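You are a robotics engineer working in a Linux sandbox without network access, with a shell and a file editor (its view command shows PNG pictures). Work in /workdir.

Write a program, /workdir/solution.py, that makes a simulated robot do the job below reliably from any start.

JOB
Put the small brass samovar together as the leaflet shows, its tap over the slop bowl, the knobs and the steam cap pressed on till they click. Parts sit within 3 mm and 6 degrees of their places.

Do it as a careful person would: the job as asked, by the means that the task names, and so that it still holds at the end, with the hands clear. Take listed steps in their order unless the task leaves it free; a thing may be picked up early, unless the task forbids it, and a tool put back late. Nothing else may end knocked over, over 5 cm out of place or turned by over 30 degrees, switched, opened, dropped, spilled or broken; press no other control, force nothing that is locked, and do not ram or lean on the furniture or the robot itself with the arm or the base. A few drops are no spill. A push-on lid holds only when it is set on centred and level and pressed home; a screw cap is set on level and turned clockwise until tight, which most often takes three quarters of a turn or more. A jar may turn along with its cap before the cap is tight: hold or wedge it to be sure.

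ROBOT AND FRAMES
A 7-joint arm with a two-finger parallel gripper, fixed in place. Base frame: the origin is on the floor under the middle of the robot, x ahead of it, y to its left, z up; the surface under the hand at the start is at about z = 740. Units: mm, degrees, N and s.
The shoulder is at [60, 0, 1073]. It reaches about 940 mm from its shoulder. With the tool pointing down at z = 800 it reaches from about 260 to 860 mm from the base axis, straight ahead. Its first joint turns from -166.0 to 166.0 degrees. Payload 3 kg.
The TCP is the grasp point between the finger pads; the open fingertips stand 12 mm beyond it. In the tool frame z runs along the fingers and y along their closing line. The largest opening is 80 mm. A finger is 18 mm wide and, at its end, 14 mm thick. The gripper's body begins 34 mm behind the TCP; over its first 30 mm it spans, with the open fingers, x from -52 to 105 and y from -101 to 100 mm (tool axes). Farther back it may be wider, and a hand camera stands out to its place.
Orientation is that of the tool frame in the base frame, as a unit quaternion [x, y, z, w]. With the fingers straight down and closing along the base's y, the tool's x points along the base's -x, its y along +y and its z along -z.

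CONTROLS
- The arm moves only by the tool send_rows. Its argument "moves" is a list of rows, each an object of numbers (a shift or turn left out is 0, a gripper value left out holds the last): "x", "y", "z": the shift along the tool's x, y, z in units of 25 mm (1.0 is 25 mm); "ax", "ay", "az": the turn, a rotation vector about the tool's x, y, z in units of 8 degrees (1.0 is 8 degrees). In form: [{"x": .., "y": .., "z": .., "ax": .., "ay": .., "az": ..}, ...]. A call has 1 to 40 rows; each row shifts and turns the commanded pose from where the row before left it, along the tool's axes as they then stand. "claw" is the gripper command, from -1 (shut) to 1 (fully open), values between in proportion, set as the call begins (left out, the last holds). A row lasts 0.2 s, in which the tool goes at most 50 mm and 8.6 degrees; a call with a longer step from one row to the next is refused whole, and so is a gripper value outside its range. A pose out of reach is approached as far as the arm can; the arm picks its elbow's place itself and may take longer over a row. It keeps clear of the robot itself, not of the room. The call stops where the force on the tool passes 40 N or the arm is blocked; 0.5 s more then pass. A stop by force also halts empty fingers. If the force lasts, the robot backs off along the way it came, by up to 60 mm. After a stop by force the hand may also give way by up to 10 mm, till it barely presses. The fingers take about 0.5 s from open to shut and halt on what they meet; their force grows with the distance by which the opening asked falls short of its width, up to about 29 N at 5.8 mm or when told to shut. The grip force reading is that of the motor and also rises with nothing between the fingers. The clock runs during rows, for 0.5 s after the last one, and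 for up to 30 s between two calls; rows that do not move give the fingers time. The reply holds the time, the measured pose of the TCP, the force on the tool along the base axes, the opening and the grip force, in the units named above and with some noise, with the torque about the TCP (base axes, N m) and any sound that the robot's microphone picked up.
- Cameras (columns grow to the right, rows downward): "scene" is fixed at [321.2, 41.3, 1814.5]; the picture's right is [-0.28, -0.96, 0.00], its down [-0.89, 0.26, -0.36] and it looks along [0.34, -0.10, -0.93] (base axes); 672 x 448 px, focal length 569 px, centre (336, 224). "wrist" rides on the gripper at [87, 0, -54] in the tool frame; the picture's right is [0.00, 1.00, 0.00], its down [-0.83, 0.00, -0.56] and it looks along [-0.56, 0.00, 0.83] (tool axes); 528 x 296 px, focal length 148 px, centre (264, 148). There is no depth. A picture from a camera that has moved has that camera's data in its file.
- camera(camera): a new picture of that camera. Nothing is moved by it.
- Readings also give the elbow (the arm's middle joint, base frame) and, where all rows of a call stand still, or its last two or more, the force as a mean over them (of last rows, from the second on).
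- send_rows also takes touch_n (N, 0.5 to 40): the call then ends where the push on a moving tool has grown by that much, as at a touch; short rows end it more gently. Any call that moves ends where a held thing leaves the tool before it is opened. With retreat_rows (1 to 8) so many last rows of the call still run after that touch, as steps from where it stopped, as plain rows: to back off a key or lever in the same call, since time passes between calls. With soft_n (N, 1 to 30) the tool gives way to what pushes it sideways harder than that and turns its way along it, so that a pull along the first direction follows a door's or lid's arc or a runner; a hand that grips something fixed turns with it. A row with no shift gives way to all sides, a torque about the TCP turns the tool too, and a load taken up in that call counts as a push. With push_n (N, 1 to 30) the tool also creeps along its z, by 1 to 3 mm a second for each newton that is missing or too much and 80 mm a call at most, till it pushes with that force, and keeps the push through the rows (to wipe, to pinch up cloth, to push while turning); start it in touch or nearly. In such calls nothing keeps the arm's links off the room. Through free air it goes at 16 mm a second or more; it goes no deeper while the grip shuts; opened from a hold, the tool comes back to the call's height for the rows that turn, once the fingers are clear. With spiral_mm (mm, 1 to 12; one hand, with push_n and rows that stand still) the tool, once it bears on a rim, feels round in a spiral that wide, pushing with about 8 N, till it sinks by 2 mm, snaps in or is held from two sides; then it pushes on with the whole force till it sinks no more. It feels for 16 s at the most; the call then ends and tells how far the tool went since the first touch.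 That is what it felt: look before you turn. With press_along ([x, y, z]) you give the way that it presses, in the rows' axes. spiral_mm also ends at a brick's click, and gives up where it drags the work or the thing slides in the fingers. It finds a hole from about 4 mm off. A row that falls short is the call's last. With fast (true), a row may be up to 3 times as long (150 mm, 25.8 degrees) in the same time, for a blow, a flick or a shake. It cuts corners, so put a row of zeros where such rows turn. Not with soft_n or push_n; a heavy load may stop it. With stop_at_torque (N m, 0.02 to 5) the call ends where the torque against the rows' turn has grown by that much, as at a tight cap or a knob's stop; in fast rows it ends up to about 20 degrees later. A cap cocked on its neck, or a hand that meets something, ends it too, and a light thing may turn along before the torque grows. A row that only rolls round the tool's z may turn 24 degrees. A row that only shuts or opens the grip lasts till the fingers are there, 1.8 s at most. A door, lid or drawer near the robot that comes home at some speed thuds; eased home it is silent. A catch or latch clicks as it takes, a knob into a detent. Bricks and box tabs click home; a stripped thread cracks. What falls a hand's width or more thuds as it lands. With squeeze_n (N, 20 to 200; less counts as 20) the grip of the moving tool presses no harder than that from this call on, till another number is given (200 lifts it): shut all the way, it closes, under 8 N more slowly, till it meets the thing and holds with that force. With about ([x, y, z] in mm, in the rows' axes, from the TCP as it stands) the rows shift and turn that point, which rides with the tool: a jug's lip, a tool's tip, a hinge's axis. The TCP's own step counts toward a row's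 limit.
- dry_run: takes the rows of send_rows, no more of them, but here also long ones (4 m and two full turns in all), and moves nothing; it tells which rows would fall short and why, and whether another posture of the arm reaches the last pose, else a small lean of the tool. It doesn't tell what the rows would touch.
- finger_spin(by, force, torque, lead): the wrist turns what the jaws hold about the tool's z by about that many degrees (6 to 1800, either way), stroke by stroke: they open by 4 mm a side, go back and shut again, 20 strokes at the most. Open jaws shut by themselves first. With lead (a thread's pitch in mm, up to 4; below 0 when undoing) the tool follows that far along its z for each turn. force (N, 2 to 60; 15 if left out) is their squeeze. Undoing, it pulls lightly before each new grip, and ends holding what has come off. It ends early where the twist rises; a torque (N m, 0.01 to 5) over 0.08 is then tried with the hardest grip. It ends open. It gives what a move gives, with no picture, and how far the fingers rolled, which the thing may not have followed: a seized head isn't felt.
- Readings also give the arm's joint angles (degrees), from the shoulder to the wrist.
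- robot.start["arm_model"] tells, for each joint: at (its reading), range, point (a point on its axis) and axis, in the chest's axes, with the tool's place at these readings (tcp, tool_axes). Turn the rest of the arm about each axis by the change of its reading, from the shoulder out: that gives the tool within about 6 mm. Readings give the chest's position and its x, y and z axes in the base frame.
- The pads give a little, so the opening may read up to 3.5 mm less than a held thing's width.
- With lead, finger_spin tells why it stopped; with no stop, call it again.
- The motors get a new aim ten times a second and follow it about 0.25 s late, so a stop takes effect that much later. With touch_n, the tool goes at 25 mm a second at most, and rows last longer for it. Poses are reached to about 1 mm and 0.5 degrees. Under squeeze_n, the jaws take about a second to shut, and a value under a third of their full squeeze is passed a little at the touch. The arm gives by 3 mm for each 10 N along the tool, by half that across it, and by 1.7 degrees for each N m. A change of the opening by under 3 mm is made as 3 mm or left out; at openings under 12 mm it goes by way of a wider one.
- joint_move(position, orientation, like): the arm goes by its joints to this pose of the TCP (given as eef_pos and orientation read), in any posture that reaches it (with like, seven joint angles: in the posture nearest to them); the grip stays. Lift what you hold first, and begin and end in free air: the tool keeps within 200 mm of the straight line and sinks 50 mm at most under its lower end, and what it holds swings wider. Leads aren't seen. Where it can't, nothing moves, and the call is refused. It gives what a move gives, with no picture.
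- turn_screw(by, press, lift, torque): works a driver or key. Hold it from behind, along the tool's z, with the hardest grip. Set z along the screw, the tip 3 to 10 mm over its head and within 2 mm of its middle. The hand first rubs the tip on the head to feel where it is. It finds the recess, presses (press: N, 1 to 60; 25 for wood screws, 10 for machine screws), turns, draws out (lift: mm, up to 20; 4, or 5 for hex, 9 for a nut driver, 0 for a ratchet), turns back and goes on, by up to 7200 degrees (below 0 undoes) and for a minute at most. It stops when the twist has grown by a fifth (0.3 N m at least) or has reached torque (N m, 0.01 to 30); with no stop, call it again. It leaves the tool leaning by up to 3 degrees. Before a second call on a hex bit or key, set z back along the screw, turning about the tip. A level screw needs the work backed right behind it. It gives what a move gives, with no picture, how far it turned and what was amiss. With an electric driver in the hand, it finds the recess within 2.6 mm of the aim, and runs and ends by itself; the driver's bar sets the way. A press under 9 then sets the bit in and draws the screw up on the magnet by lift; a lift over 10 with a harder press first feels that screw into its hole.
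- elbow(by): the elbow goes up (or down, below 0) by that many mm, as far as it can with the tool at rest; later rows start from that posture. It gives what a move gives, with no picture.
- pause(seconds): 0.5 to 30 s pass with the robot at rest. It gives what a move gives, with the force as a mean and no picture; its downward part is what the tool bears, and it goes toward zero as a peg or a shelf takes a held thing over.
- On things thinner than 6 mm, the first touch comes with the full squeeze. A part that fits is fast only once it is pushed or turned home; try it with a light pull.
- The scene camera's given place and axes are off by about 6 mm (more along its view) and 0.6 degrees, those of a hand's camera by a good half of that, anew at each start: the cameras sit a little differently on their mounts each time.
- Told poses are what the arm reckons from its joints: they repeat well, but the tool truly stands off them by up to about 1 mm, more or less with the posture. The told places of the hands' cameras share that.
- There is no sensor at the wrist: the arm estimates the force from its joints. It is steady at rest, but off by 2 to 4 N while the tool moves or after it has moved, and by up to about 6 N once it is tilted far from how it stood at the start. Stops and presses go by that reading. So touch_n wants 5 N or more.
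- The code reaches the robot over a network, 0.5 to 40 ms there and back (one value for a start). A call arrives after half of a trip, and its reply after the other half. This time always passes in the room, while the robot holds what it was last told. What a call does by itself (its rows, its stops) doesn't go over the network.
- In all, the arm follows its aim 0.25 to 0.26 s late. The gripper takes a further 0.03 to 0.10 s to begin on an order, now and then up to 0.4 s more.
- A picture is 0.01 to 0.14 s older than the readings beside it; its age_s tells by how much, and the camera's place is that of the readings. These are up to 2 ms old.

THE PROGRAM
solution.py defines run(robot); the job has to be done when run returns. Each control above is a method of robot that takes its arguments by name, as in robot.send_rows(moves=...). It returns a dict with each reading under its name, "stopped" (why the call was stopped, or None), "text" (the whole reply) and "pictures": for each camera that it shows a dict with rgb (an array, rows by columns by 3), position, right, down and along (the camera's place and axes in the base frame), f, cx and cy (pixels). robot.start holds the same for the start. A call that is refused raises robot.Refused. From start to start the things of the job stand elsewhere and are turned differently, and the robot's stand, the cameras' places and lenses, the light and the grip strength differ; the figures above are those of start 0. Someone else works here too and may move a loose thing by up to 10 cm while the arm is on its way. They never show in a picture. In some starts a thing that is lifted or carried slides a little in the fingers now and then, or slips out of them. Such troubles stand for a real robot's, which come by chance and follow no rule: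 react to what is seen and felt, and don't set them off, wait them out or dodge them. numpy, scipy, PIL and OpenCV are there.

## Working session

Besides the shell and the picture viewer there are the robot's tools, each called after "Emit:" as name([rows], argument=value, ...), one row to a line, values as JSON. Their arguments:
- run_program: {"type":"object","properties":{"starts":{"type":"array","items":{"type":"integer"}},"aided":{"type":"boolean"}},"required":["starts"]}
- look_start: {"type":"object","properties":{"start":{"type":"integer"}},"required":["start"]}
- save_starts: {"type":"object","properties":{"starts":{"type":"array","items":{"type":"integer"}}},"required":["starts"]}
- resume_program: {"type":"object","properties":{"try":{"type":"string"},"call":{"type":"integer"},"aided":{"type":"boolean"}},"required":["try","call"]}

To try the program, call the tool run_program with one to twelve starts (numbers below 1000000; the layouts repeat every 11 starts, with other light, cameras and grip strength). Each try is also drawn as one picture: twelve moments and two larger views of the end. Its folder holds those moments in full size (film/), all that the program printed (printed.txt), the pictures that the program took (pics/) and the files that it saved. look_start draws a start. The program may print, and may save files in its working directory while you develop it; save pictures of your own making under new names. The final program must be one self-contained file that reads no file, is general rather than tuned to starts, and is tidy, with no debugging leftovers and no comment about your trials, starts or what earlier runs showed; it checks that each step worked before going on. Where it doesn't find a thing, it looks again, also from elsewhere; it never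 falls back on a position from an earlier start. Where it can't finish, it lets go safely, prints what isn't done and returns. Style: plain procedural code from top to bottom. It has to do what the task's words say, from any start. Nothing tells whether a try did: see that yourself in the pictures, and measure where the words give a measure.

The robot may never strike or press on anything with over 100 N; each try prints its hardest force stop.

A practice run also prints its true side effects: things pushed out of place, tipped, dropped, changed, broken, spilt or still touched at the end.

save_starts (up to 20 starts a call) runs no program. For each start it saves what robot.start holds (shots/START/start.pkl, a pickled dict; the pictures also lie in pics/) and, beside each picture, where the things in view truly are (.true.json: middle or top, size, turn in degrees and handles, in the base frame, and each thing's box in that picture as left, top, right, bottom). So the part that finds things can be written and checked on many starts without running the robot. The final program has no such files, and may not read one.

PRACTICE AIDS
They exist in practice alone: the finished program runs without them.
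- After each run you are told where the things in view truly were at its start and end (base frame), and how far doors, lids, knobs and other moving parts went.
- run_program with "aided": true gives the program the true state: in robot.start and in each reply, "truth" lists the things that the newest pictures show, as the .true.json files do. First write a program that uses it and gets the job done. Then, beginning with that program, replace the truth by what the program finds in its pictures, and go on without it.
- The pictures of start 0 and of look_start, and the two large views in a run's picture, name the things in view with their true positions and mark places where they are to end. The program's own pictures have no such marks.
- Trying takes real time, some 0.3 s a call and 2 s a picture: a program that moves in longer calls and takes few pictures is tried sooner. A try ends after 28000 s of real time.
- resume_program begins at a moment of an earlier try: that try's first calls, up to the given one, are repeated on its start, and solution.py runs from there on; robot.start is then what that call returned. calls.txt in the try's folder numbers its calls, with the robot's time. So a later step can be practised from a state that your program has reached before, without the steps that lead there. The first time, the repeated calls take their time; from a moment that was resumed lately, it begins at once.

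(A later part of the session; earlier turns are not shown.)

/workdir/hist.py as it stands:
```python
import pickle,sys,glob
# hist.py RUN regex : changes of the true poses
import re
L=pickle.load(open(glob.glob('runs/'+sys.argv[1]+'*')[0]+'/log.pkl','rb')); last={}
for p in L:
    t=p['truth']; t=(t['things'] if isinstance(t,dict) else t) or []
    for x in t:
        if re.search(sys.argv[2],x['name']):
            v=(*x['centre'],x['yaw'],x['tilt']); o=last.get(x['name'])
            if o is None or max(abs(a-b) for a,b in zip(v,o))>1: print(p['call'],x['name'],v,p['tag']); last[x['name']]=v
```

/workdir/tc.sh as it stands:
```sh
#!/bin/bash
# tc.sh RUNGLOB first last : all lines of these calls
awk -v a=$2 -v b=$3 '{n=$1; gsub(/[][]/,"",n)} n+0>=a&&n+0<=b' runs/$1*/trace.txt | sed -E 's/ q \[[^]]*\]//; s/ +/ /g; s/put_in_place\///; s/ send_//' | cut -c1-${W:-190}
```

```bash
cd /workdir; cat src/h_look.py
```

```text
# ---------------------------------------------------------------- the leaflet

# How a part is held: the height of the grasp over its foot, the opening before, in and after the hold, and the
# turns of the hand against the part that its shape allows. Body and ring are held from inside.
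Handling = namedtuple("Handling", "height before width after turns")
ANY = range(0, 360, 15)
HANDLING = {
    "ash cup": Handling(23, 56, 34.8, 48, ANY), "slop bowl": Handling(22, 78, 57, 70, ANY), "collar": Handling(38, 79, 58.5, 72, ANY),
    "grate": Handling(20, 32, 11.3, 18, ANY), "body": Handling(91, 56, 73.8, 60, ANY), "key": Handling(43, 46, 26.7, 38, (0, 180)),
    "tube": Handling(128, 60, 37.8, 50, ANY), "ring": Handling(23, 56, 72.6, 60, ANY),
    "lid": Handling(27, 62, 48, 58, [turn for turn in range(0, 360, 5) if 25 <= turn % 90 <= 65]),
    "steam cap": Handling(15, 36, 14.7, 24, ANY), "knob": Handling(19, 38, 17.3, 27, ANY), "second knob": Handling(19, 38, 17.3, 27, ANY),
    "crown": Handling(36, 79, 58, 72, ANY), "teapot": Handling(60, 66, 47, 62, (60, 75, 90, 105, 120, 240, 255, 270, 285, 300)),
    "sieve": Handling(43, 66, 44, 60, ANY), "china lid": Handling(28, 36, 13.6, 30, ANY)}

# Where a part goes, in the leaflet's order: the part that centres it, its place in that part's frame,
# the height of its foot over the table, how deep it goes in, and how far it may be eased sideways once it is in,
# so that the play in the joints doesn't add up.
Seat = namedtuple("Seat", "guide offset height depth play")
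SEATS = {
    "ash cup": Seat("stand", (0, 0), 16, 10, 0.9),
    "slop bowl": Seat("stand", BOWL_RING, 4, 4, 0),
    "collar": Seat("stand", (0, 0), 16, 22, 0.9),
    "grate": Seat("collar", (0, 0), 45, 15, 0.9),
    "body": Seat("collar", (0, 0), 50, 18, 0.9),
    "key": Seat("body", TAP, 76, 21, 0),
    "tube": Seat("body", (0, 0), 53, 20, 1.2),
    "ring": Seat("body", (0, 0), 139, 7, 0),
    "lid": Seat("tube", (0, 0), 150, 40, 0.9),
    "steam cap": Seat("lid", VENT, 161.5, 9, 2),
    "knob": Seat("lid", PINS[0], 161.5, 10, 2),
    "second knob": Seat("lid", PINS[1], 161.5, 10, 2),
    "crown": Seat("lid", (0, 0), 176, 14, 2),
    "teapot": Seat("crown", (0, 0), 206, 10, 2),
    "sieve": Seat("teapot", (0, 0), 232, 30, 2),
    "china lid": Seat("sieve", (0, 0), 265, 7, 1.5)}
PRESSED = ("steam cap", "knob", "second knob")

# How far askew a part may sit before it is set in anew, and the steps after which earlier parts are looked at again.
ASKEW = {"body": 1.5, "key": 3.5, "lid": 2.2, "teapot": 3.0}
REVIEWS = {"second knob": ("key", "lid"), "china lid": ("slop bowl", "key", "teapot", "china lid")}


def top_of(name, where):
    return carry(where, SURFACES[name])[:, 2].max()


def seat_of(name):
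    seat = SEATS[name]
    yaw = yaw_of(world["body" if name == "key" else "stand"])
    return pose((*carry(world[seat.guide], (*seat.offset, 0))[:2], TABLE + seat.height), yaw)


def off_place(name, where):
    """How far a pose lies to the side of the place that the stand gives a part."""
    return where[:2, 3] - carry(world["stand"], (*SEATS[name].offset, 0))[:2]


def sits_well(name, where, askew=4.5):
    off = inverse(seat_of(name)) @ where
    turned = 0 if name in ROUND else abs(wrapped(yaw_of(off), 180 if name == "key" else 360))
    aside = min(np.hypot(*off[:2, 3]), np.hypot(*off_place(name, where)))
    return aside < (4 if name == "slop bowl" else 3) and -4 < off[2, 3] < 2.8 and tilt_of(off) < 5 and turned < askew


def over_seat(name, where, within):
    return "stand" in world and SEATS[name].guide in world and apart(level(where, 0), level(seat_of(name), 0)) < within


# ---------------------------------------------------------------- looking for parts

LOOKOUTS = [(560, -280), (560, 0), (560, 280), (770, 280), (780, 0), (770, -280)]
OUTSKIRTS = [(620, -520), (400, -400), (380, -130), (380, 130), (400, 400), (620, 520)]


def survey(robot):
    """Look over the table, find how the camera sits on the hand, and find every part."""
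    views = []
    for x, y in LOOKOUTS:
        move(robot, pose((x, y, TABLE + 230)), claw=1.0)
        views.append(look(robot))
    arm["mount"] = fit_mount(views, rough_mount(views[:3]))
    room["tint"] = table_tint(views[1])
    for view in views:
        add_colours(view, room["tint"])
    for least in (0.65, 0.55, 0.45):
        wanted = [name for name in MODELS if name not in world and name != "key"]
        world.update(find_upright(views, wanted, everything_but(), least))
        if least == 0.65 or len(wanted) > 5:
            arm["mount"] = fit_mount(views, arm["mount"], everything_but("key block"))
    if "key block" in world:
        world["key"] = raised(world["key block"], 6)
    room["backdrop"] = find_backdrop(views)


def viewpoint(hand, heights):
    """The nearest hand pose to this one that is in reach and clear of everything."""
    hand = hand.copy()
    for _ in range(40):
        clear = raised(hand, max(0, 15 - clearance(heights, hand, envelope())))
        if stretch(clear) < 700:
            break
        hand[:2, 3] *= 0.985
    return clear


def look_from(robot, hand):
    travel(robot, viewpoint(hand, height_map(obstacles(), 12)), **({} if held else {"claw": 1.0}))
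    raise_elbow(robot)
    return look(robot)


def look_round(robot, name, spot):
    """Close views of a part at a spot, from the three sides from which it is seen best."""
    heights, sides = height_map(obstacles(), 12), []
    for turn in range(-90, 151, 30):
        hand = viewpoint(pose(spot, bearing_of(spot) + turn) @ pose((20, 0, 25 + EXTENTS[name] / 2)), heights)
        eye = {"camera": hand @ pose(CAMERA), "hand": None}
        sides.append((apart(hand, pose(spot)) + 300 * hidden(eye, np.array([spot]), everything_but(name))[0], turn, hand))
    three = min((three for three in combinations(sides, 3) if np.diff([turn for _, turn, _ in three]).min() >= 60),
                key=lambda three: sum(cost for cost, _, _ in three) - min(three[2][1] - three[0][1], 210) / 4)
    return [look_from(robot, hand) for _, _, hand in three]


def foot_first(name, where, last):
    """The pose of a part. The tube's ends look alike: its foot is the lower one, or the one nearer its last place."""
    if name != "tube":
        return where
    ends = [where, where @ pose((0, 0, top_of(name, np.eye(4))), 0, 180)]
    return min(ends, key=lambda end: (tilt_of(end) > 110, 0 if last is None else apart(end, last)))


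def on_leaflet(name, where):
    """Whether a pose lies behind the leaflet's face, so that what was seen there is one of its drawings."""
    return headroom(room["backdrop"], middle_of(name, where)[None, :3, 3]) < -25


def nests(name, near):
    """The poses in which a part that fell near a pose may have come to rest in its seat, or the key in its block."""
    poses = []
    if name in SEATS and over_seat(name, near, 60):
        poses += [raised(seat_of(name), share * SEATS[name].depth) for share in (0, 0.5, 1)]
    if name == "key" and "key block" in world and apart(level(near, 0), level(world["key block"], 0)) < 25:
        poses += [raised(world["key block"], 6) @ pose(yaw=turn) for turn in range(0, 180, 20)]
    return poses


def inspect(robot, name, rough, least=0.45):
    """Find how a part lies near a rough pose: on the table, on the samovar or in its seat. Tells whether it is there."""
    spot, others = middle_of(name, rough)[:3, 3], everything_but(name)
    world[name] = rough
    views = look_round(robot, name, spot)
    guesses = guesses_at(views, name, upright_stances(name) + tipped_stances(name, 20), spot, others)
    score, where = best_fit(views, name, guesses + nests(name, rough), others)
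    say('inspect', name, 'at', spot, '%.2f' % score, AXIS(where), TRUTH.get(NAMES[name]))
    if score < least or on_leaflet(name, where):
        return False
    world[name] = foot_first(name, where, rough)
    return True


def search_for(robot, name, last, least):
    """Find a part that isn't where it was: look round its last place, then all over the table."""
    spots = [] if last is None else [last[:2, 3] + offset for offset in ((10, 0), (-40, 90), (-40, -90))]
    stances = upright_stances(name) + (tipped_stances(name, 60) if name in SEATS else [])
    views, inspected = [], []
    for count, (x, y) in enumerate(spots + LOOKOUTS + OUTSKIRTS):
        views = views[-3:] + [look_from(robot, pose((x, y, TABLE + 190), bearing_of((x, y)) / 2))]
        if count == 0:
            continue
        frees = [unexplained(view, everything_but()) for view in views]
        found = [entry for entry in candidates(views, frees, name, stances, everything_but()) if not on_leaflet(name, entry[1])]
        say('search', name, [(round(float(s), 2), AXIS(w)) for s, w in found[:3]])
        if name not in SEATS and found and found[0][0] > least + 0.1:
            world[name] = found[0][1]
            return True
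        likely = [where for score, where in found[:3] if score > least - 0.15 and name in SEATS]
        if count == 2 and spots:
            likely += nests(name, last)[:1]
        for where in likely:
            if all(apart(middle_of(name, where), place) > 25 for place in inspected):
                inspected.append(middle_of(name, where))
                if inspect(robot, name, foot_first(name, where, last), least):
                    return True
                del world[name]
    return False


def find_again(robot, name):
    """Search for a thing, a second time less strictly, and take what stands on it to have gone along."""
    in_block = "key" in world and "key block" in world and apart(world["key"], raised(world["key block"], 6)) < 10
    if in_block and name in ("key", "key block"):
        name, riders = "key block", ["key"]
    else:
        riders = list(built) if name == "stand" else []
    last = world.pop(name, None)
    riding = {rider: inverse(last) @ world.pop(rider) for rider in riders}
    found = any(search_for(robot, name, last, least) for least in (0.45, 0.33))
    if riders:
        world.setdefault(name, last)
        world.update({rider: world[name] @ where for rider, where in riding.items()})
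    return found


def gone_from(view):
    """The loose things at whose places a view shows the bare table."""
    gone = []
    for name, where in everything_but("key", *built):
        mask, inside = silhouette(view, name, where)
        seen = mask & view["clear"] & view["plain"]
        if inside * seen.sum() > 0.7 * mask.sum() > 40 and view["thing"][seen].mean() < 0.25:
            gone.append(name)
    return gone


def fit_standing(views, name, where, span):
    """A part's pose and match, taking it to stand as it is thought to unless the pictures clearly say otherwise."""
    others, pivot = everything_but(name), middle_of(name, where)
    turning = 4 * (name not in ROUND or tilt_of(where) > 10)
    motion, match = locate(views, [(name, where)], (span, span, 0, 0, 0, turning), pivot, others)
    where = motion @ where
    loose, better = refine(views, name, where, (2, 2, 2, 4, 4, turning), others, motion @ pivot, reach=4)
    say('  fit', name, 'match %.2f' % match, 'loose %.2f' % better, vec(inverse(where) @ loose))
    lifted = abs(loose - where)[2, 3] > (2.5 if where[2, 3] > TABLE + 1 else 4)
    if better > match + 0.06 and (lifted or tilt_of(inverse(where) @ loose) > 3 + 60 / EXTENTS[name]):
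        return loose, better
    return where @ pose(yaw=yaw_of(inverse(where) @ loose) * (better > match + 0.06)), match


def follow_lid(views):
    """See how the seated lid is turned now, by its pins and the parts that are pressed onto them."""
    riders = [(name, pose((*SEATS[name].offset, SEATS[name].height - SEATS["lid"].height))) for name in PRESSED if name in built]
    others, mounted = everything_but("lid", *dict(riders)), [("lid", np.eye(4)), *riders]
    loose = refine(views, "lid", world["lid"], (2, 2, 2, 0, 0, 0), others, reach=4)[0]
    loose = best_turn(views, "lid", loose, others, range(-14, 15), riders)
    motion, match = shift_onto_edges(views, [(name, loose @ place) for name, place in mounted], (1, 1, 1, 0, 0, 3), loose, others)
    where = world["lid"] @ pose(yaw=yaw_of(inverse(world["lid"]) @ motion @ loose))
    say('lid', vec(inverse(world["lid"]) @ where)[5].round(1), 'match %.2f' % match, ERR("lid", where))
    if match > 0.2:
        world.update((name, where @ place) for name, place in mounted)


def sight(views, name, span):
    """Fit a loose part, which may be off by a span, to close views. Tells whether it is there."""
    others, where = everything_but(name), world[name]
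    seated_lid = name == "lid" and over_seat(name, where, 5)
    if name not in ROUND and span > 2 and tilt_of(where) < 10 and not seated_lid:
        where = locate(views, [(name, where)], (span, span, 0, 0, 0, 0), level(where), others)[0] @ where
        where = best_turn(views, name, where, others, range(0, 180 if name == "key" else 360, 4))
    where, match = fit_standing(views, name, where, span)
    shape = overlap(views[-1], views[-1]["clear"], name, where)[0]
    say('sight', name, P(where), 'match %.2f shape %.2f' % (match, shape), ERR(name, where))
    if match < 0.2 or shape < 0.4:
        return False
    world[name] = where
    if seated_lid:
        follow_lid(views)
    return True
```

```bash
cd /workdir; cat src/i_take.py
```

```text
# ---------------------------------------------------------------- taking a part

# A grip: the hand's pose in the part's frame, the opening before, in and after the hold, and the turn about
# the vertical with which the part is then set in its seat (None if it has to be put down and taken anew).
Grip = namedtuple("Grip", "hold before width after spin")


def grasp_height(name, pitch):
    """How high over a standing part's foot the TCP is when a hand that leans so far holds it."""
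    return HANDLING[name].height - 12 + 12 * np.cos(np.radians(pitch)) + 9 * np.sin(np.radians(abs(pitch)))


def top_grips(name):
    """The grips on a part that stands, each with what it costs to set the part in its seat with it."""
    how, seat = HANDLING[name], seat_of(name)
    maps, points = seat_maps(name), hand_points(how.after)
    spins = ANY if name in ROUND else (0, 180) if name == "key" else (0,)
    for pitch in (0, 4, 8, 12, 16, 20, 24, 28, 32, 38, 44, 50, -8, -16, -24, -32, -40):
        height = grasp_height(name, pitch)
        placing = {turn: awkwardness(seat @ pose((0, 0, height + 2), turn, pitch), points, maps, SEATS[name].depth + 45)
                   for turn in {(turn + spin) % 360 for turn in how.turns for spin in spins}}
        for turn in how.turns:
            spin = min(spins, key=lambda spin: placing[(turn + spin) % 360])
            yield placing[(turn + spin) % 360], Grip(pose((0, 0, height), turn, pitch), *how[1:4], spin)


def seat_maps(name):
    return [height_map(everything_but(name, SEATS[name].guide), margin) for margin in (2, 10)]


def pad_contact(name, hold):
    """The width at which the pads take a part with this hold, and how far off their middle they touch it."""
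    x, y, z = carry(inverse(hold), SURFACES[name]).T
    on_pads = (abs(x) < 8) & (z > -11) & (z < 4) & (abs(y) < 30.5)
    half = abs(y[on_pads]).max(initial=0)
    if half < 5 or z.max() > 30 or ((abs(x) < 10) & (z > -13) & (abs(abs(y) - half - 4) < 3.2)).any():
        return 0, np.inf
    touching = on_pads & (abs(y) > half - 0.4)
    return 2 * half, np.hypot(x[touching].mean(), z[touching].mean() + 2)


def standing_pose(name, grip):
    """The hand's pose over the origin that rests a held part on the table, as nearly upright as the hand allows.
    Gives it with the tilt that the part is left with."""
    leans = np.arange(-88, 89, 2)
    heights = -lowest_points(carry(inverse(grip.hold), SURFACES[name]), leans)
    tilts = np.degrees(np.arccos(np.clip(lowest_points(grip.hold[None, 2, :3], leans), -1, 1)))
    tilts[heights + lowest_points(gripper_points(grip.after), leans) < 1] = np.inf
    best = np.argmin(tilts + abs(leans) / 100)
    return pose((0, 0, TABLE + heights[best]), 0, leans[best]), tilts[best]


def side_grips(name):
    """The grips across the axis of a tipped part, with the closing line level, each with what it costs to go on:
    the key is then put straight into the tap, and anything else is stood up on the table."""
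    where, maps = world[name], seat_maps(name)
    own, floor = height_map([(name, where)], 2), max(carry(where, SURFACES[name])[:, 2].min(), TABLE)
    direction = np.degrees(np.arctan2(where[1, 2], where[0, 2]))
    yaws = range(0, 360, 45) if tilt_of(where) > 172 else (direction, direction + 180)
    heights = np.arange(top_of(name, np.eye(4)) + 6, 32 if name == "key" else -8, -5 if name == "tube" else -2)
    for yaw, lean, height in product(yaws, range(-64, 33, 4), heights):
        hand = pose(carry(where, (0, 0, height)), yaw, lean)
        hand = raised(hand, max(0, floor + 1.5 - carry(hand, gripper_points(0))[:, 2].min()))
        width, off = pad_contact(name, inverse(where) @ hand)
        spare = 10 if name == "teapot" else 18
        if off > 9.5 or headroom(own, carry(hand, gripper_points(width + spare))) < 1:
            continue
        grip = Grip(inverse(where) @ hand, width + spare, width, width + 10, None)
        if name == "key":
            for spin in (0, 180):
                goal = raised(seat_of(name), 2) @ pose(yaw=spin) @ grip.hold
                yield (off / 4) ** 2 + awkwardness(goal, gripper_points(grip.after), maps, 60), grip._replace(spin=spin)
        else:
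            down, tilt = standing_pose(name, grip)
            outcome = np.interp(tilt, (0, 5 if name == "tube" else 10, 50, 95, 180), (0, 0.8, 14, 14, 40))
            yield (off / 4) ** 2 + outcome + (tilt_of(down) ** 2 + lean ** 2) / 1500, grip


def fetching_grips(name):
    """The grips with which a standing part can at least be fetched from a far or tight spot; the ring by its wall."""
    how = HANDLING[name]
    for turn, pitch in product(how.turns, range(-60, 61, 4)):
        hold = pose((0, 0, grasp_height(name, pitch)), turn, pitch)
        yield 0.0, Grip(hold, how.before, how.width, how.after, None)
        for side in (-51.5, 51.5) if name == "ring" else ():
            yield 1.0, Grip(pose((0, 0, -7)) @ hold @ pose((0, side, 0)), 26, 6, 22, None)


def rescue_grips(name):
    """The grips from any side with which a tipped part can at least be moved out of a tight spot."""
    where = world[name]
    own, floor = height_map([(name, where)], 1), max(carry(where, SURFACES[name])[:, 2].min(), TABLE)
    direction = np.degrees(np.arctan2(where[1, 2], where[0, 2]))
    middle = carry(where, (0, 0, top_of(name, np.eye(4)) / 2))
    for square, lean, lift in product(range(0, 360, 90), range(-48, 49, 12), (0, 5)):
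        hand = pose(middle, direction + square, lean)
        hand = raised(hand, lift + max(0, floor + 1.5 - carry(hand, gripper_points(0))[:, 2].min()))
        width, off = pad_contact(name, inverse(where) @ hand)
        for skew, spare in product(range(-30, 31, 10), (8, 16)):
            askew = pose(hand[:3, 3], direction + square + skew, lean)
            before = pad_contact(name, inverse(where) @ askew)[0] + spare
            if off < 9.5 and before > width and headroom(own, carry(askew, gripper_points(before))) > 1:
                yield (off / 4) ** 2 + (skew / 12) ** 2 + 12 / spare, Grip(inverse(where) @ askew, before, width, width + 10, None)


def tipped(name):
    return tilt_of(world[name]) > 25


def plan(robot, name, grips):
    """The best of the grips, given with their costs, with which a part can be taken, or None."""
    where = world[name]
    beside = everything_but(name, SEATS[name].guide if over_seat(name, where, 12) else name)
    maps, options = [height_map(beside, margin) for margin in (4, 14)], []
    for cost, grip in grips:
        if cost < np.inf:
            hand = where @ grip.hold
            cost += 3 * sum(apart(hand, other) < 25 and angle_between(hand, other) < 20 for other in failures)
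            options.append((cost + awkwardness(hand, gripper_points(grip.before), maps, 70), grip))
    options = sorted((option for option in options if option[0] < np.inf), key=lambda option: option[0])
    say('plan', name, len(options), [('%.2f' % cost, P(where @ grip.hold), grip.spin, round(grip.width, 1)) for cost, grip in options[:1]])
    spread = [options[k][1] for k in (0, 1, 2, 4, 8, 15, 25, 40, 60, 90, 130, 200) if k < len(options)]
    return next((grip for grip in spread if in_reach(robot, where @ grip.hold)), None)


def edge_on(key):
    """The hand pose from which the key's bow is seen along its faces, which shows best how it is turned."""
    middle = bearing_of(key[:3, 3]) + 20
    return pose(carry(key, (0, 0, 38)), middle + wrapped(yaw_of(key) + 90 - middle, 180)) @ pose((40, 0, 45))


def choose_grip(robot, name, for_seat=True):
    """The grip with which a part is best taken, for its seat or just to be moved, or None."""
    kinds = (side_grips, rescue_grips) if tipped(name) else (top_grips, fetching_grips) if for_seat else (fetching_grips,)
    return next(filter(None, (plan(robot, name, grips(name)) for grips in kinds)), None)


def pick_up(robot, name, grip):
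    """Take a part; whether that worked shows in held."""
    over = max(top_of(name, world[name]) + 24 - (world[name] @ grip.hold)[2, 3], 24)
    above, planned = raised(world[name] @ grip.hold, over + 45), world[name]
    views = [look_from(robot, edge_on(planned))] if name == "key" else []
    travel(robot, above, claw=claw(grip.before))
    raise_elbow(robot)
    views.append(look(robot))
    gone = gone_from(views[-1]) or ([] if sight(views, name, 6) else [name])
    if gone:
        say('GONE', gone)
        find_again(robot, gone[0])
        return
    if angle_between(planned, world[name]) > 8:
        return
    move(robot, raised(world[name] @ grip.hold, over), step=15.0)
    planned = world[name]
    if not sight([*views, look(robot)], name, 2) or apart(planned, world[name]) > 3:
        return
    goal = world[name] @ grip.hold
    move(robot, raised(goal, over - 6), step=6.0)
    move(robot, goal, step=4.0, touch_n=9)
    if arm["hand"][2, 3] < goal[2, 3] + 3:
        if set_fingers(robot, 80 if grip.before < grip.width else 0) and abs(arm["opening"] - grip.width) < 3.5:
            turning = name not in ROUND or tipped(name)
            where, match = refine([look(robot)], name, world[name], (1, 1, 0, 0, 0, turning), everything_but(name),
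                                  middle_of(name, world[name]))
            held.update(name=name, pose=inverse(arm["hand"]) @ where, grip=grip._replace(width=arm["opening"]))
            say('gripped', name, arm["opening"], 'match %.2f' % match, vec(held["pose"] @ grip.hold), ERR(name, where))
            move(robot, raised(arm["aim"], 25 if name == "key" else 8), step=6.0)
            if not held:
                find_again(robot, name)
            return
        say('MISSED', name, arm["opening"], grip.width)
        set_fingers(robot, grip.before)
    failures.append(goal)
    move(robot, raised(arm["aim"], over), step=10.0)
    find_again(robot, name)


def let_go(robot):
    """Open the fingers and lift them clear of the part."""
    name, opening = held["name"], held["grip"].after
    held.clear()
    set_fingers(robot, opening)
    sunk = top_of(name, world[name]) - carry(arm["hand"], gripper_points(opening))[:, 2].min()
    move(robot, at_height(arm["aim"], arm["hand"][2, 3] + max(sunk + 10, 10)), step=6.0)


def put_down(robot):
    """Stand the held part on a free spot of the table, as nearly upright as the hand allows, and see how it ends up."""
    name, points = held["name"], hand_points(held["grip"].after)
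    down = standing_pose(name, held["grip"]._replace(hold=inverse(held["pose"])))[0]
    maps, options = [height_map(obstacles(), margin) for margin in (4, 14)], []
    room_round = cv2.distanceTransform(np.uint8(maps[0] <= TABLE), cv2.DIST_L2, 5) * MAP_CELL
    for spot in product(range(440, 761, 40), range(-400, 401, 40)):
        cost = (np.linalg.norm(spot - arm["hand"][:2, 3]) + 6 * max(0, 140 - room_round[cells(np.array([spot]))][0])) / 150
        for yaw in range(0, 360, 30):
            hand = pose((*spot, 0), yaw) @ down
            options.append((cost + awkwardness(raised(hand, 3), points, maps, 70), hand))
    options = sorted((option for option in options if option[0] < np.inf), key=lambda option: option[0])
    goal = next((hand for _, hand in options[:240:12] if in_reach(robot, hand)), None)
    say('put down', name, goal is not None and (P(goal), 'tilt %.0f' % tilt_of(goal @ held["pose"])))
    if goal is not None:
        travel(robot, raised(goal, 20), step=20.0)
        if held and check_hold(look(robot)):
            goal = raised(goal, TABLE - carry(goal @ held["pose"], SURFACES[name])[:, 2].min())
    if held:
        move(robot, at_height(arm["aim"], TABLE + 12) if goal is None else raised(goal, -1.5), step=2.5, touch_n=6)
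    if held:
        let_go(robot)
        travel(robot, pose((*world[name][:2, 3], top_of(name, world[name]) + 80), yaw_of(arm["hand"])), claw=1.0)
        if inspect(robot, name, world[name]):
            return
    set_fingers(robot, 80)
    find_again(robot, name)


def make_room(robot, name):
    """Move the loose part that is most in the way of another one to a free spot. Tells whether there is such a part."""
    gaps = {other: apart(level(where, 0), level(world[name], 0)) - (top_of(other, where) - TABLE)
            for other, where in everything_but(name, "key", *built) if other in SEATS}
    for other in sorted((other for other in gaps if gaps[other] < 90), key=gaps.get):
        grip = choose_grip(robot, other, for_seat=False)
        if grip:
            say('MAKE ROOM', other, 'for', name)
            pick_up(robot, other, grip)
            if held:
                put_down(robot)
            return True
    return False
```

```bash
cd /workdir; cat src/j_job.py; cat devtail.py
```

```text
# ---------------------------------------------------------------- setting a part in its seat

# Where a part is tried in turn, ahead of and to the left of its seat as the hand sees it.
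TRIES = [(0, 0), (0, 0), (-1.3, 0), (1.3, 0), (-2.5, 0), (2.5, 0), (0, 1.3), (0, -1.3),
         (-1.4, 1.4), (-1.4, -1.4), (1.4, 1.4), (1.4, -1.4)]


def check_hold(view):
    """See how the held part lies in the fingers now. Tells whether it was seen there.
    One picture says little about distance, so a part that has slid is taken to have gone mostly along the fingers."""
    name, hand = held["name"], arm["hand"]
    motion, match = locate([view], [(name, world[name])], (4, 0, 13, 0, 0, 0), hand, obstacles())
    tilting, better = locate([view], [(name, world[name])], (4, 0, 13, 0, 14, 0), hand, obstacles())
    say('held', name, (inverse(hand) @ motion @ hand)[[0, 2], 3], 'match %.2f' % match, vec(inverse(hand) @ tilting @ hand)[[0, 2, 4]], '%.2f' % better)
    if better > max(match + 0.06, 0.38 if EXTENTS[name] < 60 else 0.25) and tilt_of(tilting) > 3 + 60 / EXTENTS[name]:
        say('TILTED')
        motion, match = tilting, better
    shift, ray = (motion @ hand - hand)[:3, 3], unit((hand - view["camera"])[:3, 3])
    across = shift - ray * (shift @ ray)
    if np.linalg.norm(across) > 1.5:
        say('SLID')
        likely = shift - 0.8 * ray * (shift @ hand[:3, 0]) / (ray @ hand[:3, 0])
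    else:
        likely = 0.5 * across + 0.1 * (shift - across)
    if match > 0.15:
        world[name] = pose(likely - shift) @ motion @ world[name]
        if name in ("body", "teapot"):
            turned = best_turn([view], name, world[name], obstacles(), range(-12, 13))
            say('turned in hand', vec(inverse(world[name]) @ turned)[5])
            world[name] = refine([view], name, turned, (0, 0, 0, 0, 0, 2), obstacles())[0]
        held["pose"] = inverse(hand) @ world[name]
    return match > 0.15


def follow_stand(views):
    """See where the samovar stands now, and give the match. Once the body hides the stand, the pictures can show
    no more than a clear shift, or from several sides a clear turn."""
    names, pivot = ["stand", "body"] if "body" in built else ["stand"], world["stand"]
    motion, match = locate(views, [(name, world[name]) for name in names], (5, 5, 0, 0, 0, 2.5), pivot, everything_but(*names))
    say('stack', len(views), vec(inverse(pivot) @ motion @ pivot)[[0, 1, 5]], 'match %.2f' % match, ERR('stand', motion @ pivot))
    shift = apart(motion @ pivot, pivot)
    if match > 0.22 and (shift > 3.5 or len(views) > 1 and max(shift, abs(yaw_of(motion))) > 2.2):
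        world.update((name, motion @ world[name]) for name in ("stand", *built))
    elif match > 0.22 and "grate" not in built:
        world["stand"] = pose((motion @ pivot)[:3, 3], yaw_of(pivot) + yaw_of(motion) / 2)
    return match


def check_samovar(view, guide):
    """See where the samovar stands now, and the part of it that guides the next. Tells whether they were seen."""
    match = follow_stand([view])
    if guide == "stand":
        return match > 0.25
    where = world[guide]
    motion, close = locate([view], [(guide, where)], (3, 3, 0, 0, 0, 2 * (guide not in ROUND)), level(where), everything_but(guide))
    say('guide', guide, vec(inverse(where) @ motion @ where)[[0, 1, 5]], 'match %.2f' % close, ERR(guide, motion @ where))
    in_sight, whole = (len(visible_edges(view, guide, where, others)[0]) for others in (everything_but(guide), ()))
    say('  in sight %.2f' % (in_sight / whole))
    if close > 0.2 and in_sight > 0.3 * whole:
        world[guide] = motion @ where
        if guide == "lid":
            follow_lid([view])
    return max(match, close) > 0.22


def press(robot, goal):
    """Press straight down, a little harder each time, till the part clicks; but only lightly while it may be on a rim."""
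    for _ in range(14):
        short = arm["hand"][2, 3] - goal[2, 3]
        if arm["clicked"] or arm["push"] > (30 if short < 4.5 else 10) or short < -3:
            break
        move(robot, raised(arm["aim"], -2), step=2.1)
    say('pressed', arm["clicked"], arm["push"], (arm["hand"] - goal)[:3, 3])
    move(robot, at_height(arm["aim"], arm["hand"][2, 3]), step=2.5)


def wiggle(robot, centre):
    """Go round a tiny circle and back, which lets a part that bears on the chamfer of its pin slip over it."""
    angles = np.radians([*range(0, 361, 60), *range(300, -1, -60)])
    move(robot, centre, *(pose((1.3 * np.cos(a), 1.3 * np.sin(a), 0)) @ centre for a in angles), centre, step=3.0)


def lower(robot, name, entry):
    """Lower the held part into its seat at the entry pose, and ease it towards its place once it is in.
    A loose fit stops just short of the bottom, for a push there would turn the parts below."""
    depth, goal, off = SEATS[name].depth, entry @ inverse(held["pose"]), off_place(name, entry)
    eased = pose((*-off * min(1, SEATS[name].play / max(np.hypot(*off), 0.1)), 0)) @ goal
    move(robot, raised(goal, depth + 7), step=4.0)
    correct_aim(0.7)
    move(robot, raised(goal, depth + 2), step=4.0)
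    if name not in PRESSED:
        move(robot, raised(goal, max(depth - 5, 0)), raised(eased, 1.4), step=2.5, touch_n=8)
        return arm["hand"][2, 3] < goal[2, 3] + min(3.5, depth - 1.2)
    move(robot, raised(goal, 3), step=2.0, touch_n=8)
    if held and depth - 4 < arm["hand"][2, 3] - goal[2, 3] < depth - 0.7:
        say('WIGGLE from %.1f' % (arm["hand"][2, 3] - goal[2, 3]))
        wiggle(robot, raised(goal, depth - 7))
    if held and (arm["clicked"] or arm["hand"][2, 3] < goal[2, 3] + depth - 3):
        press(robot, goal)
    if held and arm["clicked"]:
        move(robot, at_height(eased, arm["aim"][2, 3]), step=0.7)
        say('eased', off, (arm["hand"] - eased)[:3, 3], arm["push"])
    return arm["clicked"] or arm["hand"][2, 3] < goal[2, 3] + 3


def set_in(robot, name):
    """Carry the held part to its seat and set it in, a little to each side if it lands on the rim."""
    seat, spin = SEATS[name], pose(yaw=held["grip"].spin)
    for dx, dy in TRIES:
        hover = raised(seat_of(name) @ spin @ inverse(held["pose"]), seat.depth + 14)
        if tilt_of(inverse(hover) @ arm["hand"]) > 30:
            travel(robot, hover, step=20.0)
        elif np.linalg.norm((hover - arm["hand"])[:2, 3]) > 12:
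            move(robot, *route(hover), step=20.0, halts=False)
            raise_elbow(robot)
        else:
            move(robot, at_height(arm["aim"], hover[2, 3]), hover, step=6.0)
        if not held:
            return False
        view, aside = look(robot), level(hover)[:3, :3] @ (dx - 0.5 * (name in PRESSED), dy, 0)
        if apart(arm["hand"], hover) > 6 or not check_hold(view):
            continue
        if not check_samovar(view, seat.guide):
            find_again(robot, "stand")
        elif lower(robot, name, pose(aside) @ seat_of(name) @ spin) and held:
            say('lowered', (dx, dy), vec(inverse(seat_of(name)) @ world[name])[:3], arm["push"])
            return True
        say('SHORT', (dx, dy), vec(inverse(seat_of(name)) @ world[name])[:3], arm["push"])
        if not held:
            return False
    return False


def check_seat(robot, name, views):
    """See how a part sits in its seat, from more sides if it seems amiss, and look for it if it isn't there."""
    rough = where = world[name]
    if name == "teapot" or name == "key" and len(views) > 1:
        where = best_turn(views, name, where, everything_but(name), range(-60, 61, 2))
    world[name], match = fit_standing(views, name, where, 2)
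    if name == "lid":
        follow_lid(views)
    say('placed' if len(views) == 1 else 'review', name, vec(inverse(seat_of(name)) @ world[name]), 'match %.2f' % match, ERR(name, world[name]))
    if not (match > 0.18 and sits_well(name, world[name], 180) or inspect(robot, name, rough)):
        find_again(robot, name)


def put_in_place(robot, name):
    """Set the held part in its seat, let go and see how it sits."""
    if set_in(robot, name):
        let_go(robot)
        world[name] = level(world[name], seat_of(name)[2, 3])
        move(robot, at_height(arm["aim"], top_of(name, world[name]) + 45), step=12.0, claw=claw(50 if name in PRESSED else 80))
        if not arm["clicked"]:
            check_seat(robot, name, [look(robot)])
    elif held:
        say('WOULD NOT GO IN', name, P(world[name]))
        put_down(robot)
    else:
        say('DROPPED', name, name in world and P(world[name]))
        set_fingers(robot, 80)
        find_again(robot, name)


def press_home(robot, name):
    """Press a part that sits on its pin home with the shut fingers. Tells whether it clicked."""
    top = top_of(name, world[name]) + 12
    on_top = pose((*world[name][:2, 3], top_of(name, seat_of(name)) + 12), bearing_of(world[name][:3, 3]))
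    travel(robot, at_height(on_top, top + 25), claw=-1.0)
    move(robot, at_height(on_top, top + 6), step=4.0)
    move(robot, on_top, step=2.0, touch_n=8)
    press(robot, on_top)
    move(robot, at_height(arm["aim"], top + 40), step=6.0)
    set_fingers(robot, 80)
    return arm["clicked"]


# ---------------------------------------------------------------- the job

def install(robot, name):
    """Get a part into its place, from wherever it is or falls. Tells whether it sits there.
    A push fit that has come to lie on the samovar goes back to the table first, where its stance is plain to see."""
    arm["clicked"], out_of_grasp = False, 0
    for attempt in range(14):
        if abs(arm["joints"][2]) > 60 and travel(robot, pose(HOME)):
            usual_posture(robot)
        if name not in world and not find_again(robot, name):
            return False
        if name in PRESSED:
            on_pin = over_seat(name, world[name], 3) and tilt_of(world[name]) < 20 and top_of(name, world[name]) > TABLE + 160
            if arm["clicked"] or on_pin and press_home(robot, name):
                world[name] = seat_of(name)
                return True
            if on_pin and not (inspect(robot, name, world[name]) or find_again(robot, name)):
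                return False
        elif sits_well(name, world[name], ASKEW[name] if name in ASKEW and attempt < 4 else 4.5):
            return True
        if over_seat(name, world[name], 10): say('RESEAT', name)
        astray = name in PRESSED and top_of(name, world[name]) > TABLE + 50
        grip = choose_grip(robot, name)
        if grip:
            pick_up(robot, name, grip)
        else:
            out_of_grasp += 1
            if not (make_room(robot, name) if out_of_grasp > 1 else find_again(robot, name)):
                return False
        if held and (astray or held["grip"].spin is None):
            put_down(robot)
        elif held:
            put_in_place(robot, name)
    return False


def review(robot, name):
    """Look round a part that was set in its seat earlier, and put it right if it has been disturbed since."""
    if name not in built:
        return
    views = look_round(robot, name, middle_of(name, world[name])[:3, 3])
    if name == "key":
        views.append(look_from(robot, edge_on(world[name])))
    follow_stand(views)
    check_seat(robot, name, views)
    if name not in world or not sits_well(name, world[name], 3.0 if name == "lid" else 4.5):
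        say('AMISS', name)
        built.remove(name)
        if install(robot, name):
            built.append(name)


def assemble(robot):
    usual_posture(robot)
    survey(robot)
    say('survey', vec(arm["mount"]), [name for name in MODELS if name not in world])
    if "stand" not in world and not find_again(robot, "stand"):
        return
    for name in SEATS:
        if not install(robot, name):
            return
        built.append(name)
        for earlier in REVIEWS.get(name, ()):
            review(robot, earlier)


def run(robot):
    arm["mount"] = np.eye(4)
    note(robot.start)
    try:
        assemble(robot)
    except robot.Refused as refusal:
        print("A call was refused:", refusal)
    if held:
        put_down(robot)
    if "backdrop" in room:
        travel(robot, pose(HOME), claw=1.0)
    if len(built) < len(SEATS):
        print("Not done:", ", ".join(name for name in SEATS if name not in built))

# ---------------------------------------------------------------- development logging
import pickle, time, sys, traceback
np.set_printoptions(precision=1, suppress=True, linewidth=170)
LOG = []; TRUTH = {}; CALLS = [0]; LAST = ['']
NAMES={'stand':'samovar stand','slop bowl':'slop bowl','ash cup':'ash cup','collar':'draught collar','grate':'fire grate','body':'samovar body','tube':'fire tube','key':'tap key','ring':'rim ring','lid':'brass lid','crown':'samovar crown','teapot':'flowered teapot','sieve':'leaf sieve','china lid':'china lid','knob':'lid knob','second knob':'lid knob','steam cap':'steam cap'}
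OUT = open('trace.txt', 'w')
def say(*a): print(f'[{CALLS[0]}]', *a, file=OUT, flush=True)
def P(T): return f'{T[:3,3]} yaw {yaw_of(T):.0f} tilt {tilt_of(T):.0f}'
def AXIS(T): return f'{T[:3,3].round(1)} t{tilt_of(T):.0f} d{np.degrees(np.arctan2(T[1,2],T[0,2])):.0f}'
def vec(M): return np.array([*M[:3,3],*Rotation.from_matrix(M[:3,:3]).as_rotvec(degrees=True)])
def ERR(n, T):
    ts = TRUTH.get(NAMES.get(n), [])
    if not ts: return ''
    U = min((pose((*t['centre'][:2],t['foot_top_z'][0]),t['yaw']+90)@pose(({'stand':36.3,'body':26}.get(n,0),0,0)) for t in ts), key=lambda U: apart(U, T))
    return f"err {(T-U)[:3,3]}" + ('' if n in ROUND else f' {wrapped(yaw_of(T)-yaw_of(U)):.1f}')
class Logged:
    def __init__(s, robot): s.r = robot; s.Refused = robot.Refused; s.start = robot.start; s.keep(robot.start)
    def keep(s, r):
        t = r.get('truth')
        if t:
            t = t['things'] if isinstance(t, dict) else t
            for n in {x['name'] for x in t}: TRUTH[n] = [x for x in t if x['name'] == n]
    def __getattr__(s, name):
        f = getattr(s.r, name)
        def call(**kw):
            r = f(**kw); CALLS[0] += 1; s.keep(r)
            who = '/'.join(fr.name for fr in traceback.extract_stack()[:-1] if fr.name not in ('run', '<module>', 'move', 'look') and fr.filename == call.__code__.co_filename)
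            if name == 'camera':
                p = dict(r['pictures'][kw['camera']]); p['rgb'] = cv2.imencode('.png', np.asarray(p['rgb'], np.uint8))[1]
                p.update(cam=kw['camera'], hand=arm['hand'], opening=arm['opening'], tag=who, call=CALLS[0], truth=r.get('truth'), mount=arm.get('mount'), world=dict(world), built=list(built), tint=room.get('tint'))
                LOG.append(p); print(f'   [{CALLS[0]}] picture {len(LOG)-1} {who}', file=OUT)
            elif name != 'dry_run':
                extra = [l for l in r['text'].split('\n') if not l.startswith(('time', 'eef_pos', 'orientation', 'force', 'wrist_torque', 'grip_width', 'finger_force', 'joint angles', 'elbow', 'chest', 'joints allow', 'stops so far', 'stopped in', 'mean force')) and l.strip()]
                print(f"   [{CALLS[0]}] {who} {name[:5]}", {k: round(v, 2) for k, v in kw.items() if k not in ('moves', 'position', 'orientation', 'like')} or '', 't', r['time'], r['eef_pos'], 'F', r['force'], 'w', r['grip_width'], r['finger_force'], 'q', [round(x) for x in r['joint angles']], ('STOP ' + r['stopped'][:90]) if r['stopped'] else '', extra or '', file=OUT, flush=True)
            return r
        return call
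_run = run
def run(robot):
    t = time.process_time()
    try: _run(Logged(robot))
    except Exception:
        say(traceback.format_exc()); raise
    finally:
        pickle.dump(LOG, open('log.pkl', 'wb')); pickle.dump(room, open('room.pkl', 'wb')); say('END built', len(built), 'pictures', len(LOG), 'cpu', round(time.process_time() - t))
```

```bash
cd /workdir; W=170 ./tc.sh 042_start75 150 200 | grep -v picture | cut -c1-190
```

```text
 [150] assemble/install/let_go/set_fingers {'claw': -0.05} t 275.0 [692.2, 8.9, 861.0] F [0.2, -0.8, 2.3] w 37.5 0.1 
 [151] assemble/install/let_go t 276.8 [691.7, 9.0, 891.8] F [-0.7, -0.5, -0.1] w 37.5 0.1 
 [152] assemble/install/put_in_place {'claw': 1.0} t 278.1 [691.8, 9.2, 913.3] F [0.9, -1.1, 0.7] w 79.5 0.1 
[153] fit key match 0.32 loose 0.36 [-0. -0.9 0.8 -1.2 0.6 0.3]
[153] placed key [ -0.9 0.9 0. -0. -0. -179.7] match 0.32 err [-0.7 0. 0. ] -178.0
[153] plan tube 150 [('1.17', '[734.7 433.1 868.6] yaw 30 tilt 4', 330, 37.8)]
 [154] assemble/install/pick_up/travel {'claw': 0.5} t 283.1 [734.0, 433.2, 945.6] F [-0.2, -0.6, 0.9] w 59.4 0.0 
[155] fit tube match 0.27 loose 0.41 [ 4.5 1.6 2.1 1. -3.1 0. ]
[155] sight tube [736.2 431.9 740. ] yaw 0 tilt 0 match 0.27 shape 0.90 err [4.2 0.9 0. ]
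 [156] assemble/install/pick_up t 284.7 [736.4, 432.3, 901.1] F [0.6, -1.7, 2.1] w 59.4 0.0 
[157] fit tube match 0.26 loose 0.40 [ 4.7 2.3 0.1 1.3 -2.7 0. ]
[157] sight tube [735. 431.3 740. ] yaw 0 tilt 0 match 0.26 shape 0.90 err [3. 0.3 0. ]
 [158] assemble/install/pick_up t 285.8 [735.2, 431.6, 894.6] F [0.0, -0.3, 2.2] w 59.4 0.0 
 [159] assemble/install/pick_up {'touch_n': 9} t 287.8 [735.0, 430.7, 868.6] F [0.9, -1.1, 2.6] w 59.4 0.2 
 [160] assemble/install/pick_up/set_fingers {'claw': -1.0} t 289.1 [735.0, 430.7, 868.7] F [0.8, -1.0, 2.6] w 37.8 36.1 
[161] gripped tube 37.8 match 0.26 [ 0.4 0.4 -0.1 0. 0. -0.1] err [3.1 1.3 0. ]
 [162] assemble/install/pick_up t 290.2 [734.9, 431.6, 876.8] F [-0.2, -0.5, -1.0] w 37.8 36.1 
 [163] assemble/install/set_in t 298.9 [855.0, 81.8, 1004.7] F [0.0, 0.7, -1.3] w 37.2 36.4 
 [164] assemble/install/set_in t 302.8 [775.1, 12.6, 955.4] F [-0.8, -2.0, 0.8] w 37.0 35.4 
[165] held tube [ -4.3 -13.9] match 0.20 [ -4.1 -13.7 1. ] 0.19
[165] SLID
[165] stack 1 [-0.5 -0.1 0.2] match 0.26 err [-0.6 -0.3 0. ] -0.5
[165] guide body [-0.2 0. 0.1] match 0.28 err [-0. -1.2 0. ] -0.2
[165] in sight 0.76
 [166] assemble/install/set_in/lower t 304.4 [775.0, 12.6, 964.5] F [-0.6, -0.1, -1.8] w 37.0 35.0 
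 [167] assemble/install/set_in/lower t 305.4 [775.4, 12.8, 959.8] F [-1.2, 0.1, 0.1] w 37.0 35.7 
 [168] assemble/install/set_in/lower {'touch_n': 8} t 307.2 [775.9, 12.5, 953.7] F [-0.7, -1.8, 2.6] w 37.0 35.3 STOP stopped in row 6: the force on the tool changed by a
[168] SHORT (0, 0) [ 0.8 -0.6 16.1] 2.6
 [169] assemble/install/set_in t 308.5 [774.3, 13.2, 971.1] F [0.1, 0.6, -1.2] w 37.0 34.9 
[170] held tube [0.1 0.1] match 0.21 [1.7 0.2 3.6] 0.24
[170] stack 1 [0.3 0.2 0.2] match 0.26 err [0.1 0.1 0. ] -0.5
[170] guide body [ 0.3 0.2 -0.4] match 0.29 err [ 0.3 -1. -0. ] -0.6
[170] in sight 0.78
 [171] assemble/install/set_in/lower t 310.0 [774.7, 13.0, 964.2] F [0.4, -0.4, 1.0] w 37.0 34.7 
 [172] assemble/install/set_in/lower t 311.1 [775.6, 12.5, 959.1] F [-0.3, 0.6, 0.0] w 37.0 34.8 
 [173] assemble/install/set_in/lower {'touch_n': 8} t 312.9 [775.8, 13.1, 953.9] F [0.2, -1.5, 2.0] w 37.0 34.8 STOP stopped in row 6: the force on the tool changed by as
[173] SHORT (0, 0) [ 0.2 0.5 16.4] 2.0
 [174] assemble/install/set_in t 314.2 [775.0, 13.5, 971.2] F [0.0, -0.7, -1.2] w 37.0 35.0 
[175] held tube [-0.2 0.1] match 0.18 [1.9 0.2 3.8] 0.24
[175] stack 1 [-0.2 -0.4 -0.2] match 0.27 err [-0.3 -0.5 0. ] -0.8
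[175] guide body [ 0.1 -0. -0.1] match 0.30 err [ 0.4 -1.1 -0. ] -0.7
[175] in sight 0.78
 [176] assemble/install/set_in/lower t 315.7 [774.2, 12.6, 964.0] F [-0.4, -0.4, 0.1] w 37.0 34.9 
 [177] assemble/install/set_in/lower t 316.6 [774.3, 12.7, 959.7] F [-0.6, -2.6, 0.0] w 37.0 34.5 
 [178] assemble/install/set_in/lower {'touch_n': 8} t 318.4 [774.5, 13.1, 953.9] F [-0.8, -0.6, 2.2] w 37.0 34.9 STOP stopped in row 6: the force on the tool changed by a
[178] SHORT (-1.3, 0) [-1.2 0.9 16.4] 2.2
 [179] assemble/install/set_in t 319.8 [775.5, 12.9, 971.2] F [-1.4, -0.7, -0.9] w 37.0 34.9 
[180] held tube [ 0. -0.8] match 0.13 [1.2 0.2 4.8] 0.20
 [181] assemble/install/set_in t 321.1 [775.4, 12.8, 971.2] F [-1.5, -0.7, -0.9] w 37.0 34.8 
[182] held tube [ 0. -0.8] match 0.11 [1.3 0.2 4.1] 0.22
 [183] assemble/install/set_in t 322.4 [775.4, 12.8, 971.2] F [-1.5, -0.6, -0.9] w 37.0 34.8 
[184] held tube [ 0. -0.8] match 0.13 [1.3 0.2 4.1] 0.22
 [185] assemble/install/set_in t 323.7 [775.4, 12.8, 971.2] F [-1.5, -0.6, -0.9] w 37.0 34.9 
[186] held tube [ 0.2 -0.9] match 0.12 [1.3 0.1 4.1] 0.22
 [187] assemble/install/set_in t 325.0 [775.4, 12.8, 971.2] F [-1.4, -0.6, -0.8] w 37.0 34.7 
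[188] held tube [ 0.1 -0.9] match 0.13 [1.3 0.3 4.7] 0.19
 [189] assemble/install/set_in t 326.3 [775.4, 12.8, 971.2] F [-1.5, -0.6, -0.9] w 37.0 34.8 
[190] held tube [ 0.1 -0.9] match 0.12 [1.3 0.2 4.5] 0.19
 [191] assemble/install/set_in t 327.6 [775.4, 12.8, 971.2] F [-1.5, -0.7, -0.9] w 37.0 34.8 
[192] held tube [ 0.1 -0.9] match 0.11 [1.3 0.2 4. ] 0.22
 [193] assemble/install/set_in t 328.9 [775.4, 12.8, 971.2] F [-1.5, -0.7, -0.9] w 37.0 35.3 
[194] held tube [ 0.1 -0.9] match 0.10 [1.5 0.1 4.1] 0.21
 [195] assemble/install/set_in t 330.2 [775.4, 12.8, 971.2] F [-1.5, -0.7, -0.9] w 37.0 35.1 
[196] held tube [-0.1 -0.9] match 0.12 [1.1 0.4 4.7] 0.19
[196] WOULD NOT GO IN tube [776. 13.8 826.7] yaw -27 tilt 0
[196] put down tube ('[760. 240. 884.5] yaw 30 tilt 4', 'tilt 0')
 [197] assemble/install/put_down/travel t 338.6 [759.7, 240.3, 904.7] F [0.1, -0.3, 0.6] w 37.0 35.0 
[198] held tube [ 2.9 -0.6] match 0.16 [ 4.1 -3.4 -4.4] 0.17
 [199] assemble/install/put_down {'touch_n': 6} t 341.3 [759.4, 240.3, 884.9] F [0.0, -0.2, 3.4] w 37.0 34.5 
 [200] assemble/install/put_down/let_go/set_fingers {'claw': 0.25} t 342.6 [759.6, 240.1, 882.9] F [-0.6, -0.8, 2.7] w 50.1 0.0 
```

```bash
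cd /workdir; python3 hist.py 042_start75 'samovar body|tap key' | head -60; W=150 ./tc.sh 042_start75 275 298 | grep -v picture | cut -c1-170
```

```text
3 samovar body (808.0, 222.0, 788.0, -118.0, 0) assemble/survey
3 tap key (569.0, -74.0, 772.0, -97.0, 0) assemble/survey
122 samovar body (751.0, 12.0, 868.0, -87.0, 0) assemble/install/put_in_place/set_in
129 samovar body (751.0, 13.0, 838.0, -87.0, 0) assemble/install/put_in_place
146 tap key (692.0, 10.0, 878.0, -89.0, 0) assemble/install/put_in_place/set_in
153 tap key (692.0, 10.0, 842.0, -89.0, 0) assemble/install/put_in_place
 [275] assemble/install/pick_up/set_fingers {'claw': -1.0} t 480.9 [582.7, -299.6, 755.6] F [-0.5, -0.8, 2.8] w 14.8 36.1 
[276] gripped steam cap 14.8 match 0.63 [0.9 0.3 0.1 0.1 0. 0. ] 
 [277] assemble/install/pick_up t 481.9 [582.3, -299.6, 763.5] F [-0.2, -0.8, 0.8] w 14.8 36.0 
 [278] assemble/install/set_in t 490.6 [742.0, -44.0, 966.3] F [-0.7, -0.8, 0.8] w 14.8 35.8 
 [279] assemble/install/set_in t 493.9 [816.1, 13.3, 940.2] F [0.2, -1.4, 1.6] w 14.8 36.1 
[280] held steam cap [ 1.4 -1. ] match 0.45 [ 0.8 -0.5 0. ] 0.46
[280] stack 1 [-0.5 0.1 -0.2] match 0.28 err [-0.6 -0.1 0. ] -0.9
[280] guide lid [-0.6 0.4 -0.8] match 0.27 err [ 0.3 -0.8 -0. ] -0.6
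[280] in sight 0.72
[280] lid -0.7 match 0.31 err [ 0.3 -0.8 -0. ] -1.2
 [281] assemble/install/set_in/lower t 495.5 [814.9, 13.5, 932.2] F [-0.7, -1.0, 2.8] w 14.8 36.2 
 [282] assemble/install/set_in/lower t 496.4 [814.3, 12.9, 927.8] F [0.2, -0.6, 1.6] w 14.8 35.9 
 [283] assemble/install/set_in/lower {'touch_n': 8} t 498.3 [814.8, 13.0, 925.5] F [-0.2, -0.2, 2.6] w 14.8 36.1 STOP stopped in row 5: the force on t
[283] SHORT (0, 0) [-0.2 -0.7 9. ] 2.6
 [284] assemble/install/set_in t 499.6 [814.3, 13.1, 939.1] F [-0.5, -0.9, 0.3] w 14.8 36.0 
[285] held steam cap [ 1.6 -0.9] match 0.40 [ 2.9 -2.2 6.4] 0.29
[285] stack 1 [-0.5 0.1 0. ] match 0.32 err [-0.6 -0.1 0. ] -0.6
[285] guide lid [-0.1 -0.2 0.3] match 0.27 err [-0.8 -1. -0. ] -0.9
[285] in sight 0.72
[285] lid -0.4 match 0.30 err [-0.8 -1. -0. ] -1.4
 [286] assemble/install/set_in/lower t 501.2 [814.2, 13.1, 932.6] F [-0.7, -0.5, 1.2] w 14.8 35.9 
 [287] assemble/install/set_in/lower t 502.1 [814.6, 13.1, 927.9] F [-0.3, -0.9, 2.1] w 14.8 36.2 
 [288] assemble/install/set_in/lower {'touch_n': 8} t 503.9 [815.1, 13.4, 925.4] F [-0.6, -1.4, 2.3] w 14.8 35.3 STOP stopped in row 5: the force on t
[288] SHORT (0, 0) [ 0.3 -0.1 8.8] 2.3
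 [289] assemble/install/set_in t 505.3 [814.4, 13.0, 939.5] F [-0.2, -0.5, 0.0] w 14.8 36.2 
[290] held steam cap [ 1.2 -0.3] match 0.41 [ 1.4 -0.9 3.5] 0.32
[290] stack 1 [-0.3 -0. -0.1] match 0.33 err [-0.4 -0.2 0. ] -0.8
[290] guide lid [0.2 0. 0.2] match 0.28 err [ 0.4 -1. -0. ] -1.2
[290] in sight 0.72
[290] lid -0.3 match 0.31 err [ 0.4 -1. -0. ] -1.5
 [291] assemble/install/set_in/lower t 506.8 [813.2, 13.0, 932.5] F [0.0, 0.0, 1.8] w 14.8 35.8 
 [292] assemble/install/set_in/lower t 507.8 [813.2, 13.5, 927.6] F [0.6, -0.1, 2.0] w 14.8 35.9 
 [293] assemble/install/set_in/lower {'touch_n': 8} t 509.5 [813.3, 14.0, 925.7] F [-0.9, -0.7, 2.4] w 14.8 35.9 STOP stopped in row 5: the force on t
[293] SHORT (-1.3, 0) [-1.5 0.7 9.2] 2.4
 [294] assemble/install/set_in t 510.9 [814.6, 13.7, 939.3] F [0.2, -1.5, 1.0] w 14.8 36.0 
[295] held steam cap [0.1 0.1] match 0.43 [ 2.1 -1.6 3.3] 0.36
[295] stack 1 [-0.4 -0.2 -0.1] match 0.34 err [-0.5 -0.3 0. ] -0.8
[295] guide lid [-0. -0. 0.4] match 0.28 err [-0.6 -1. -0. ] -1.1
[295] in sight 0.72
[295] lid -0.3 match 0.31 err [-0.6 -1. -0. ] -1.4
 [296] assemble/install/set_in/lower t 512.4 [814.8, 13.5, 932.1] F [-0.9, -1.8, 1.1] w 14.8 35.4 
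 [297] assemble/install/set_in/lower t 513.4 [815.6, 13.6, 927.0] F [-1.1, -1.5, 1.2] w 14.8 36.0 
 [298] assemble/install/set_in/lower {'touch_n': 8} t 514.9 [815.4, 13.4, 918.9] F [-0.5, -0.7, 1.0] w 14.8 36.5 
```

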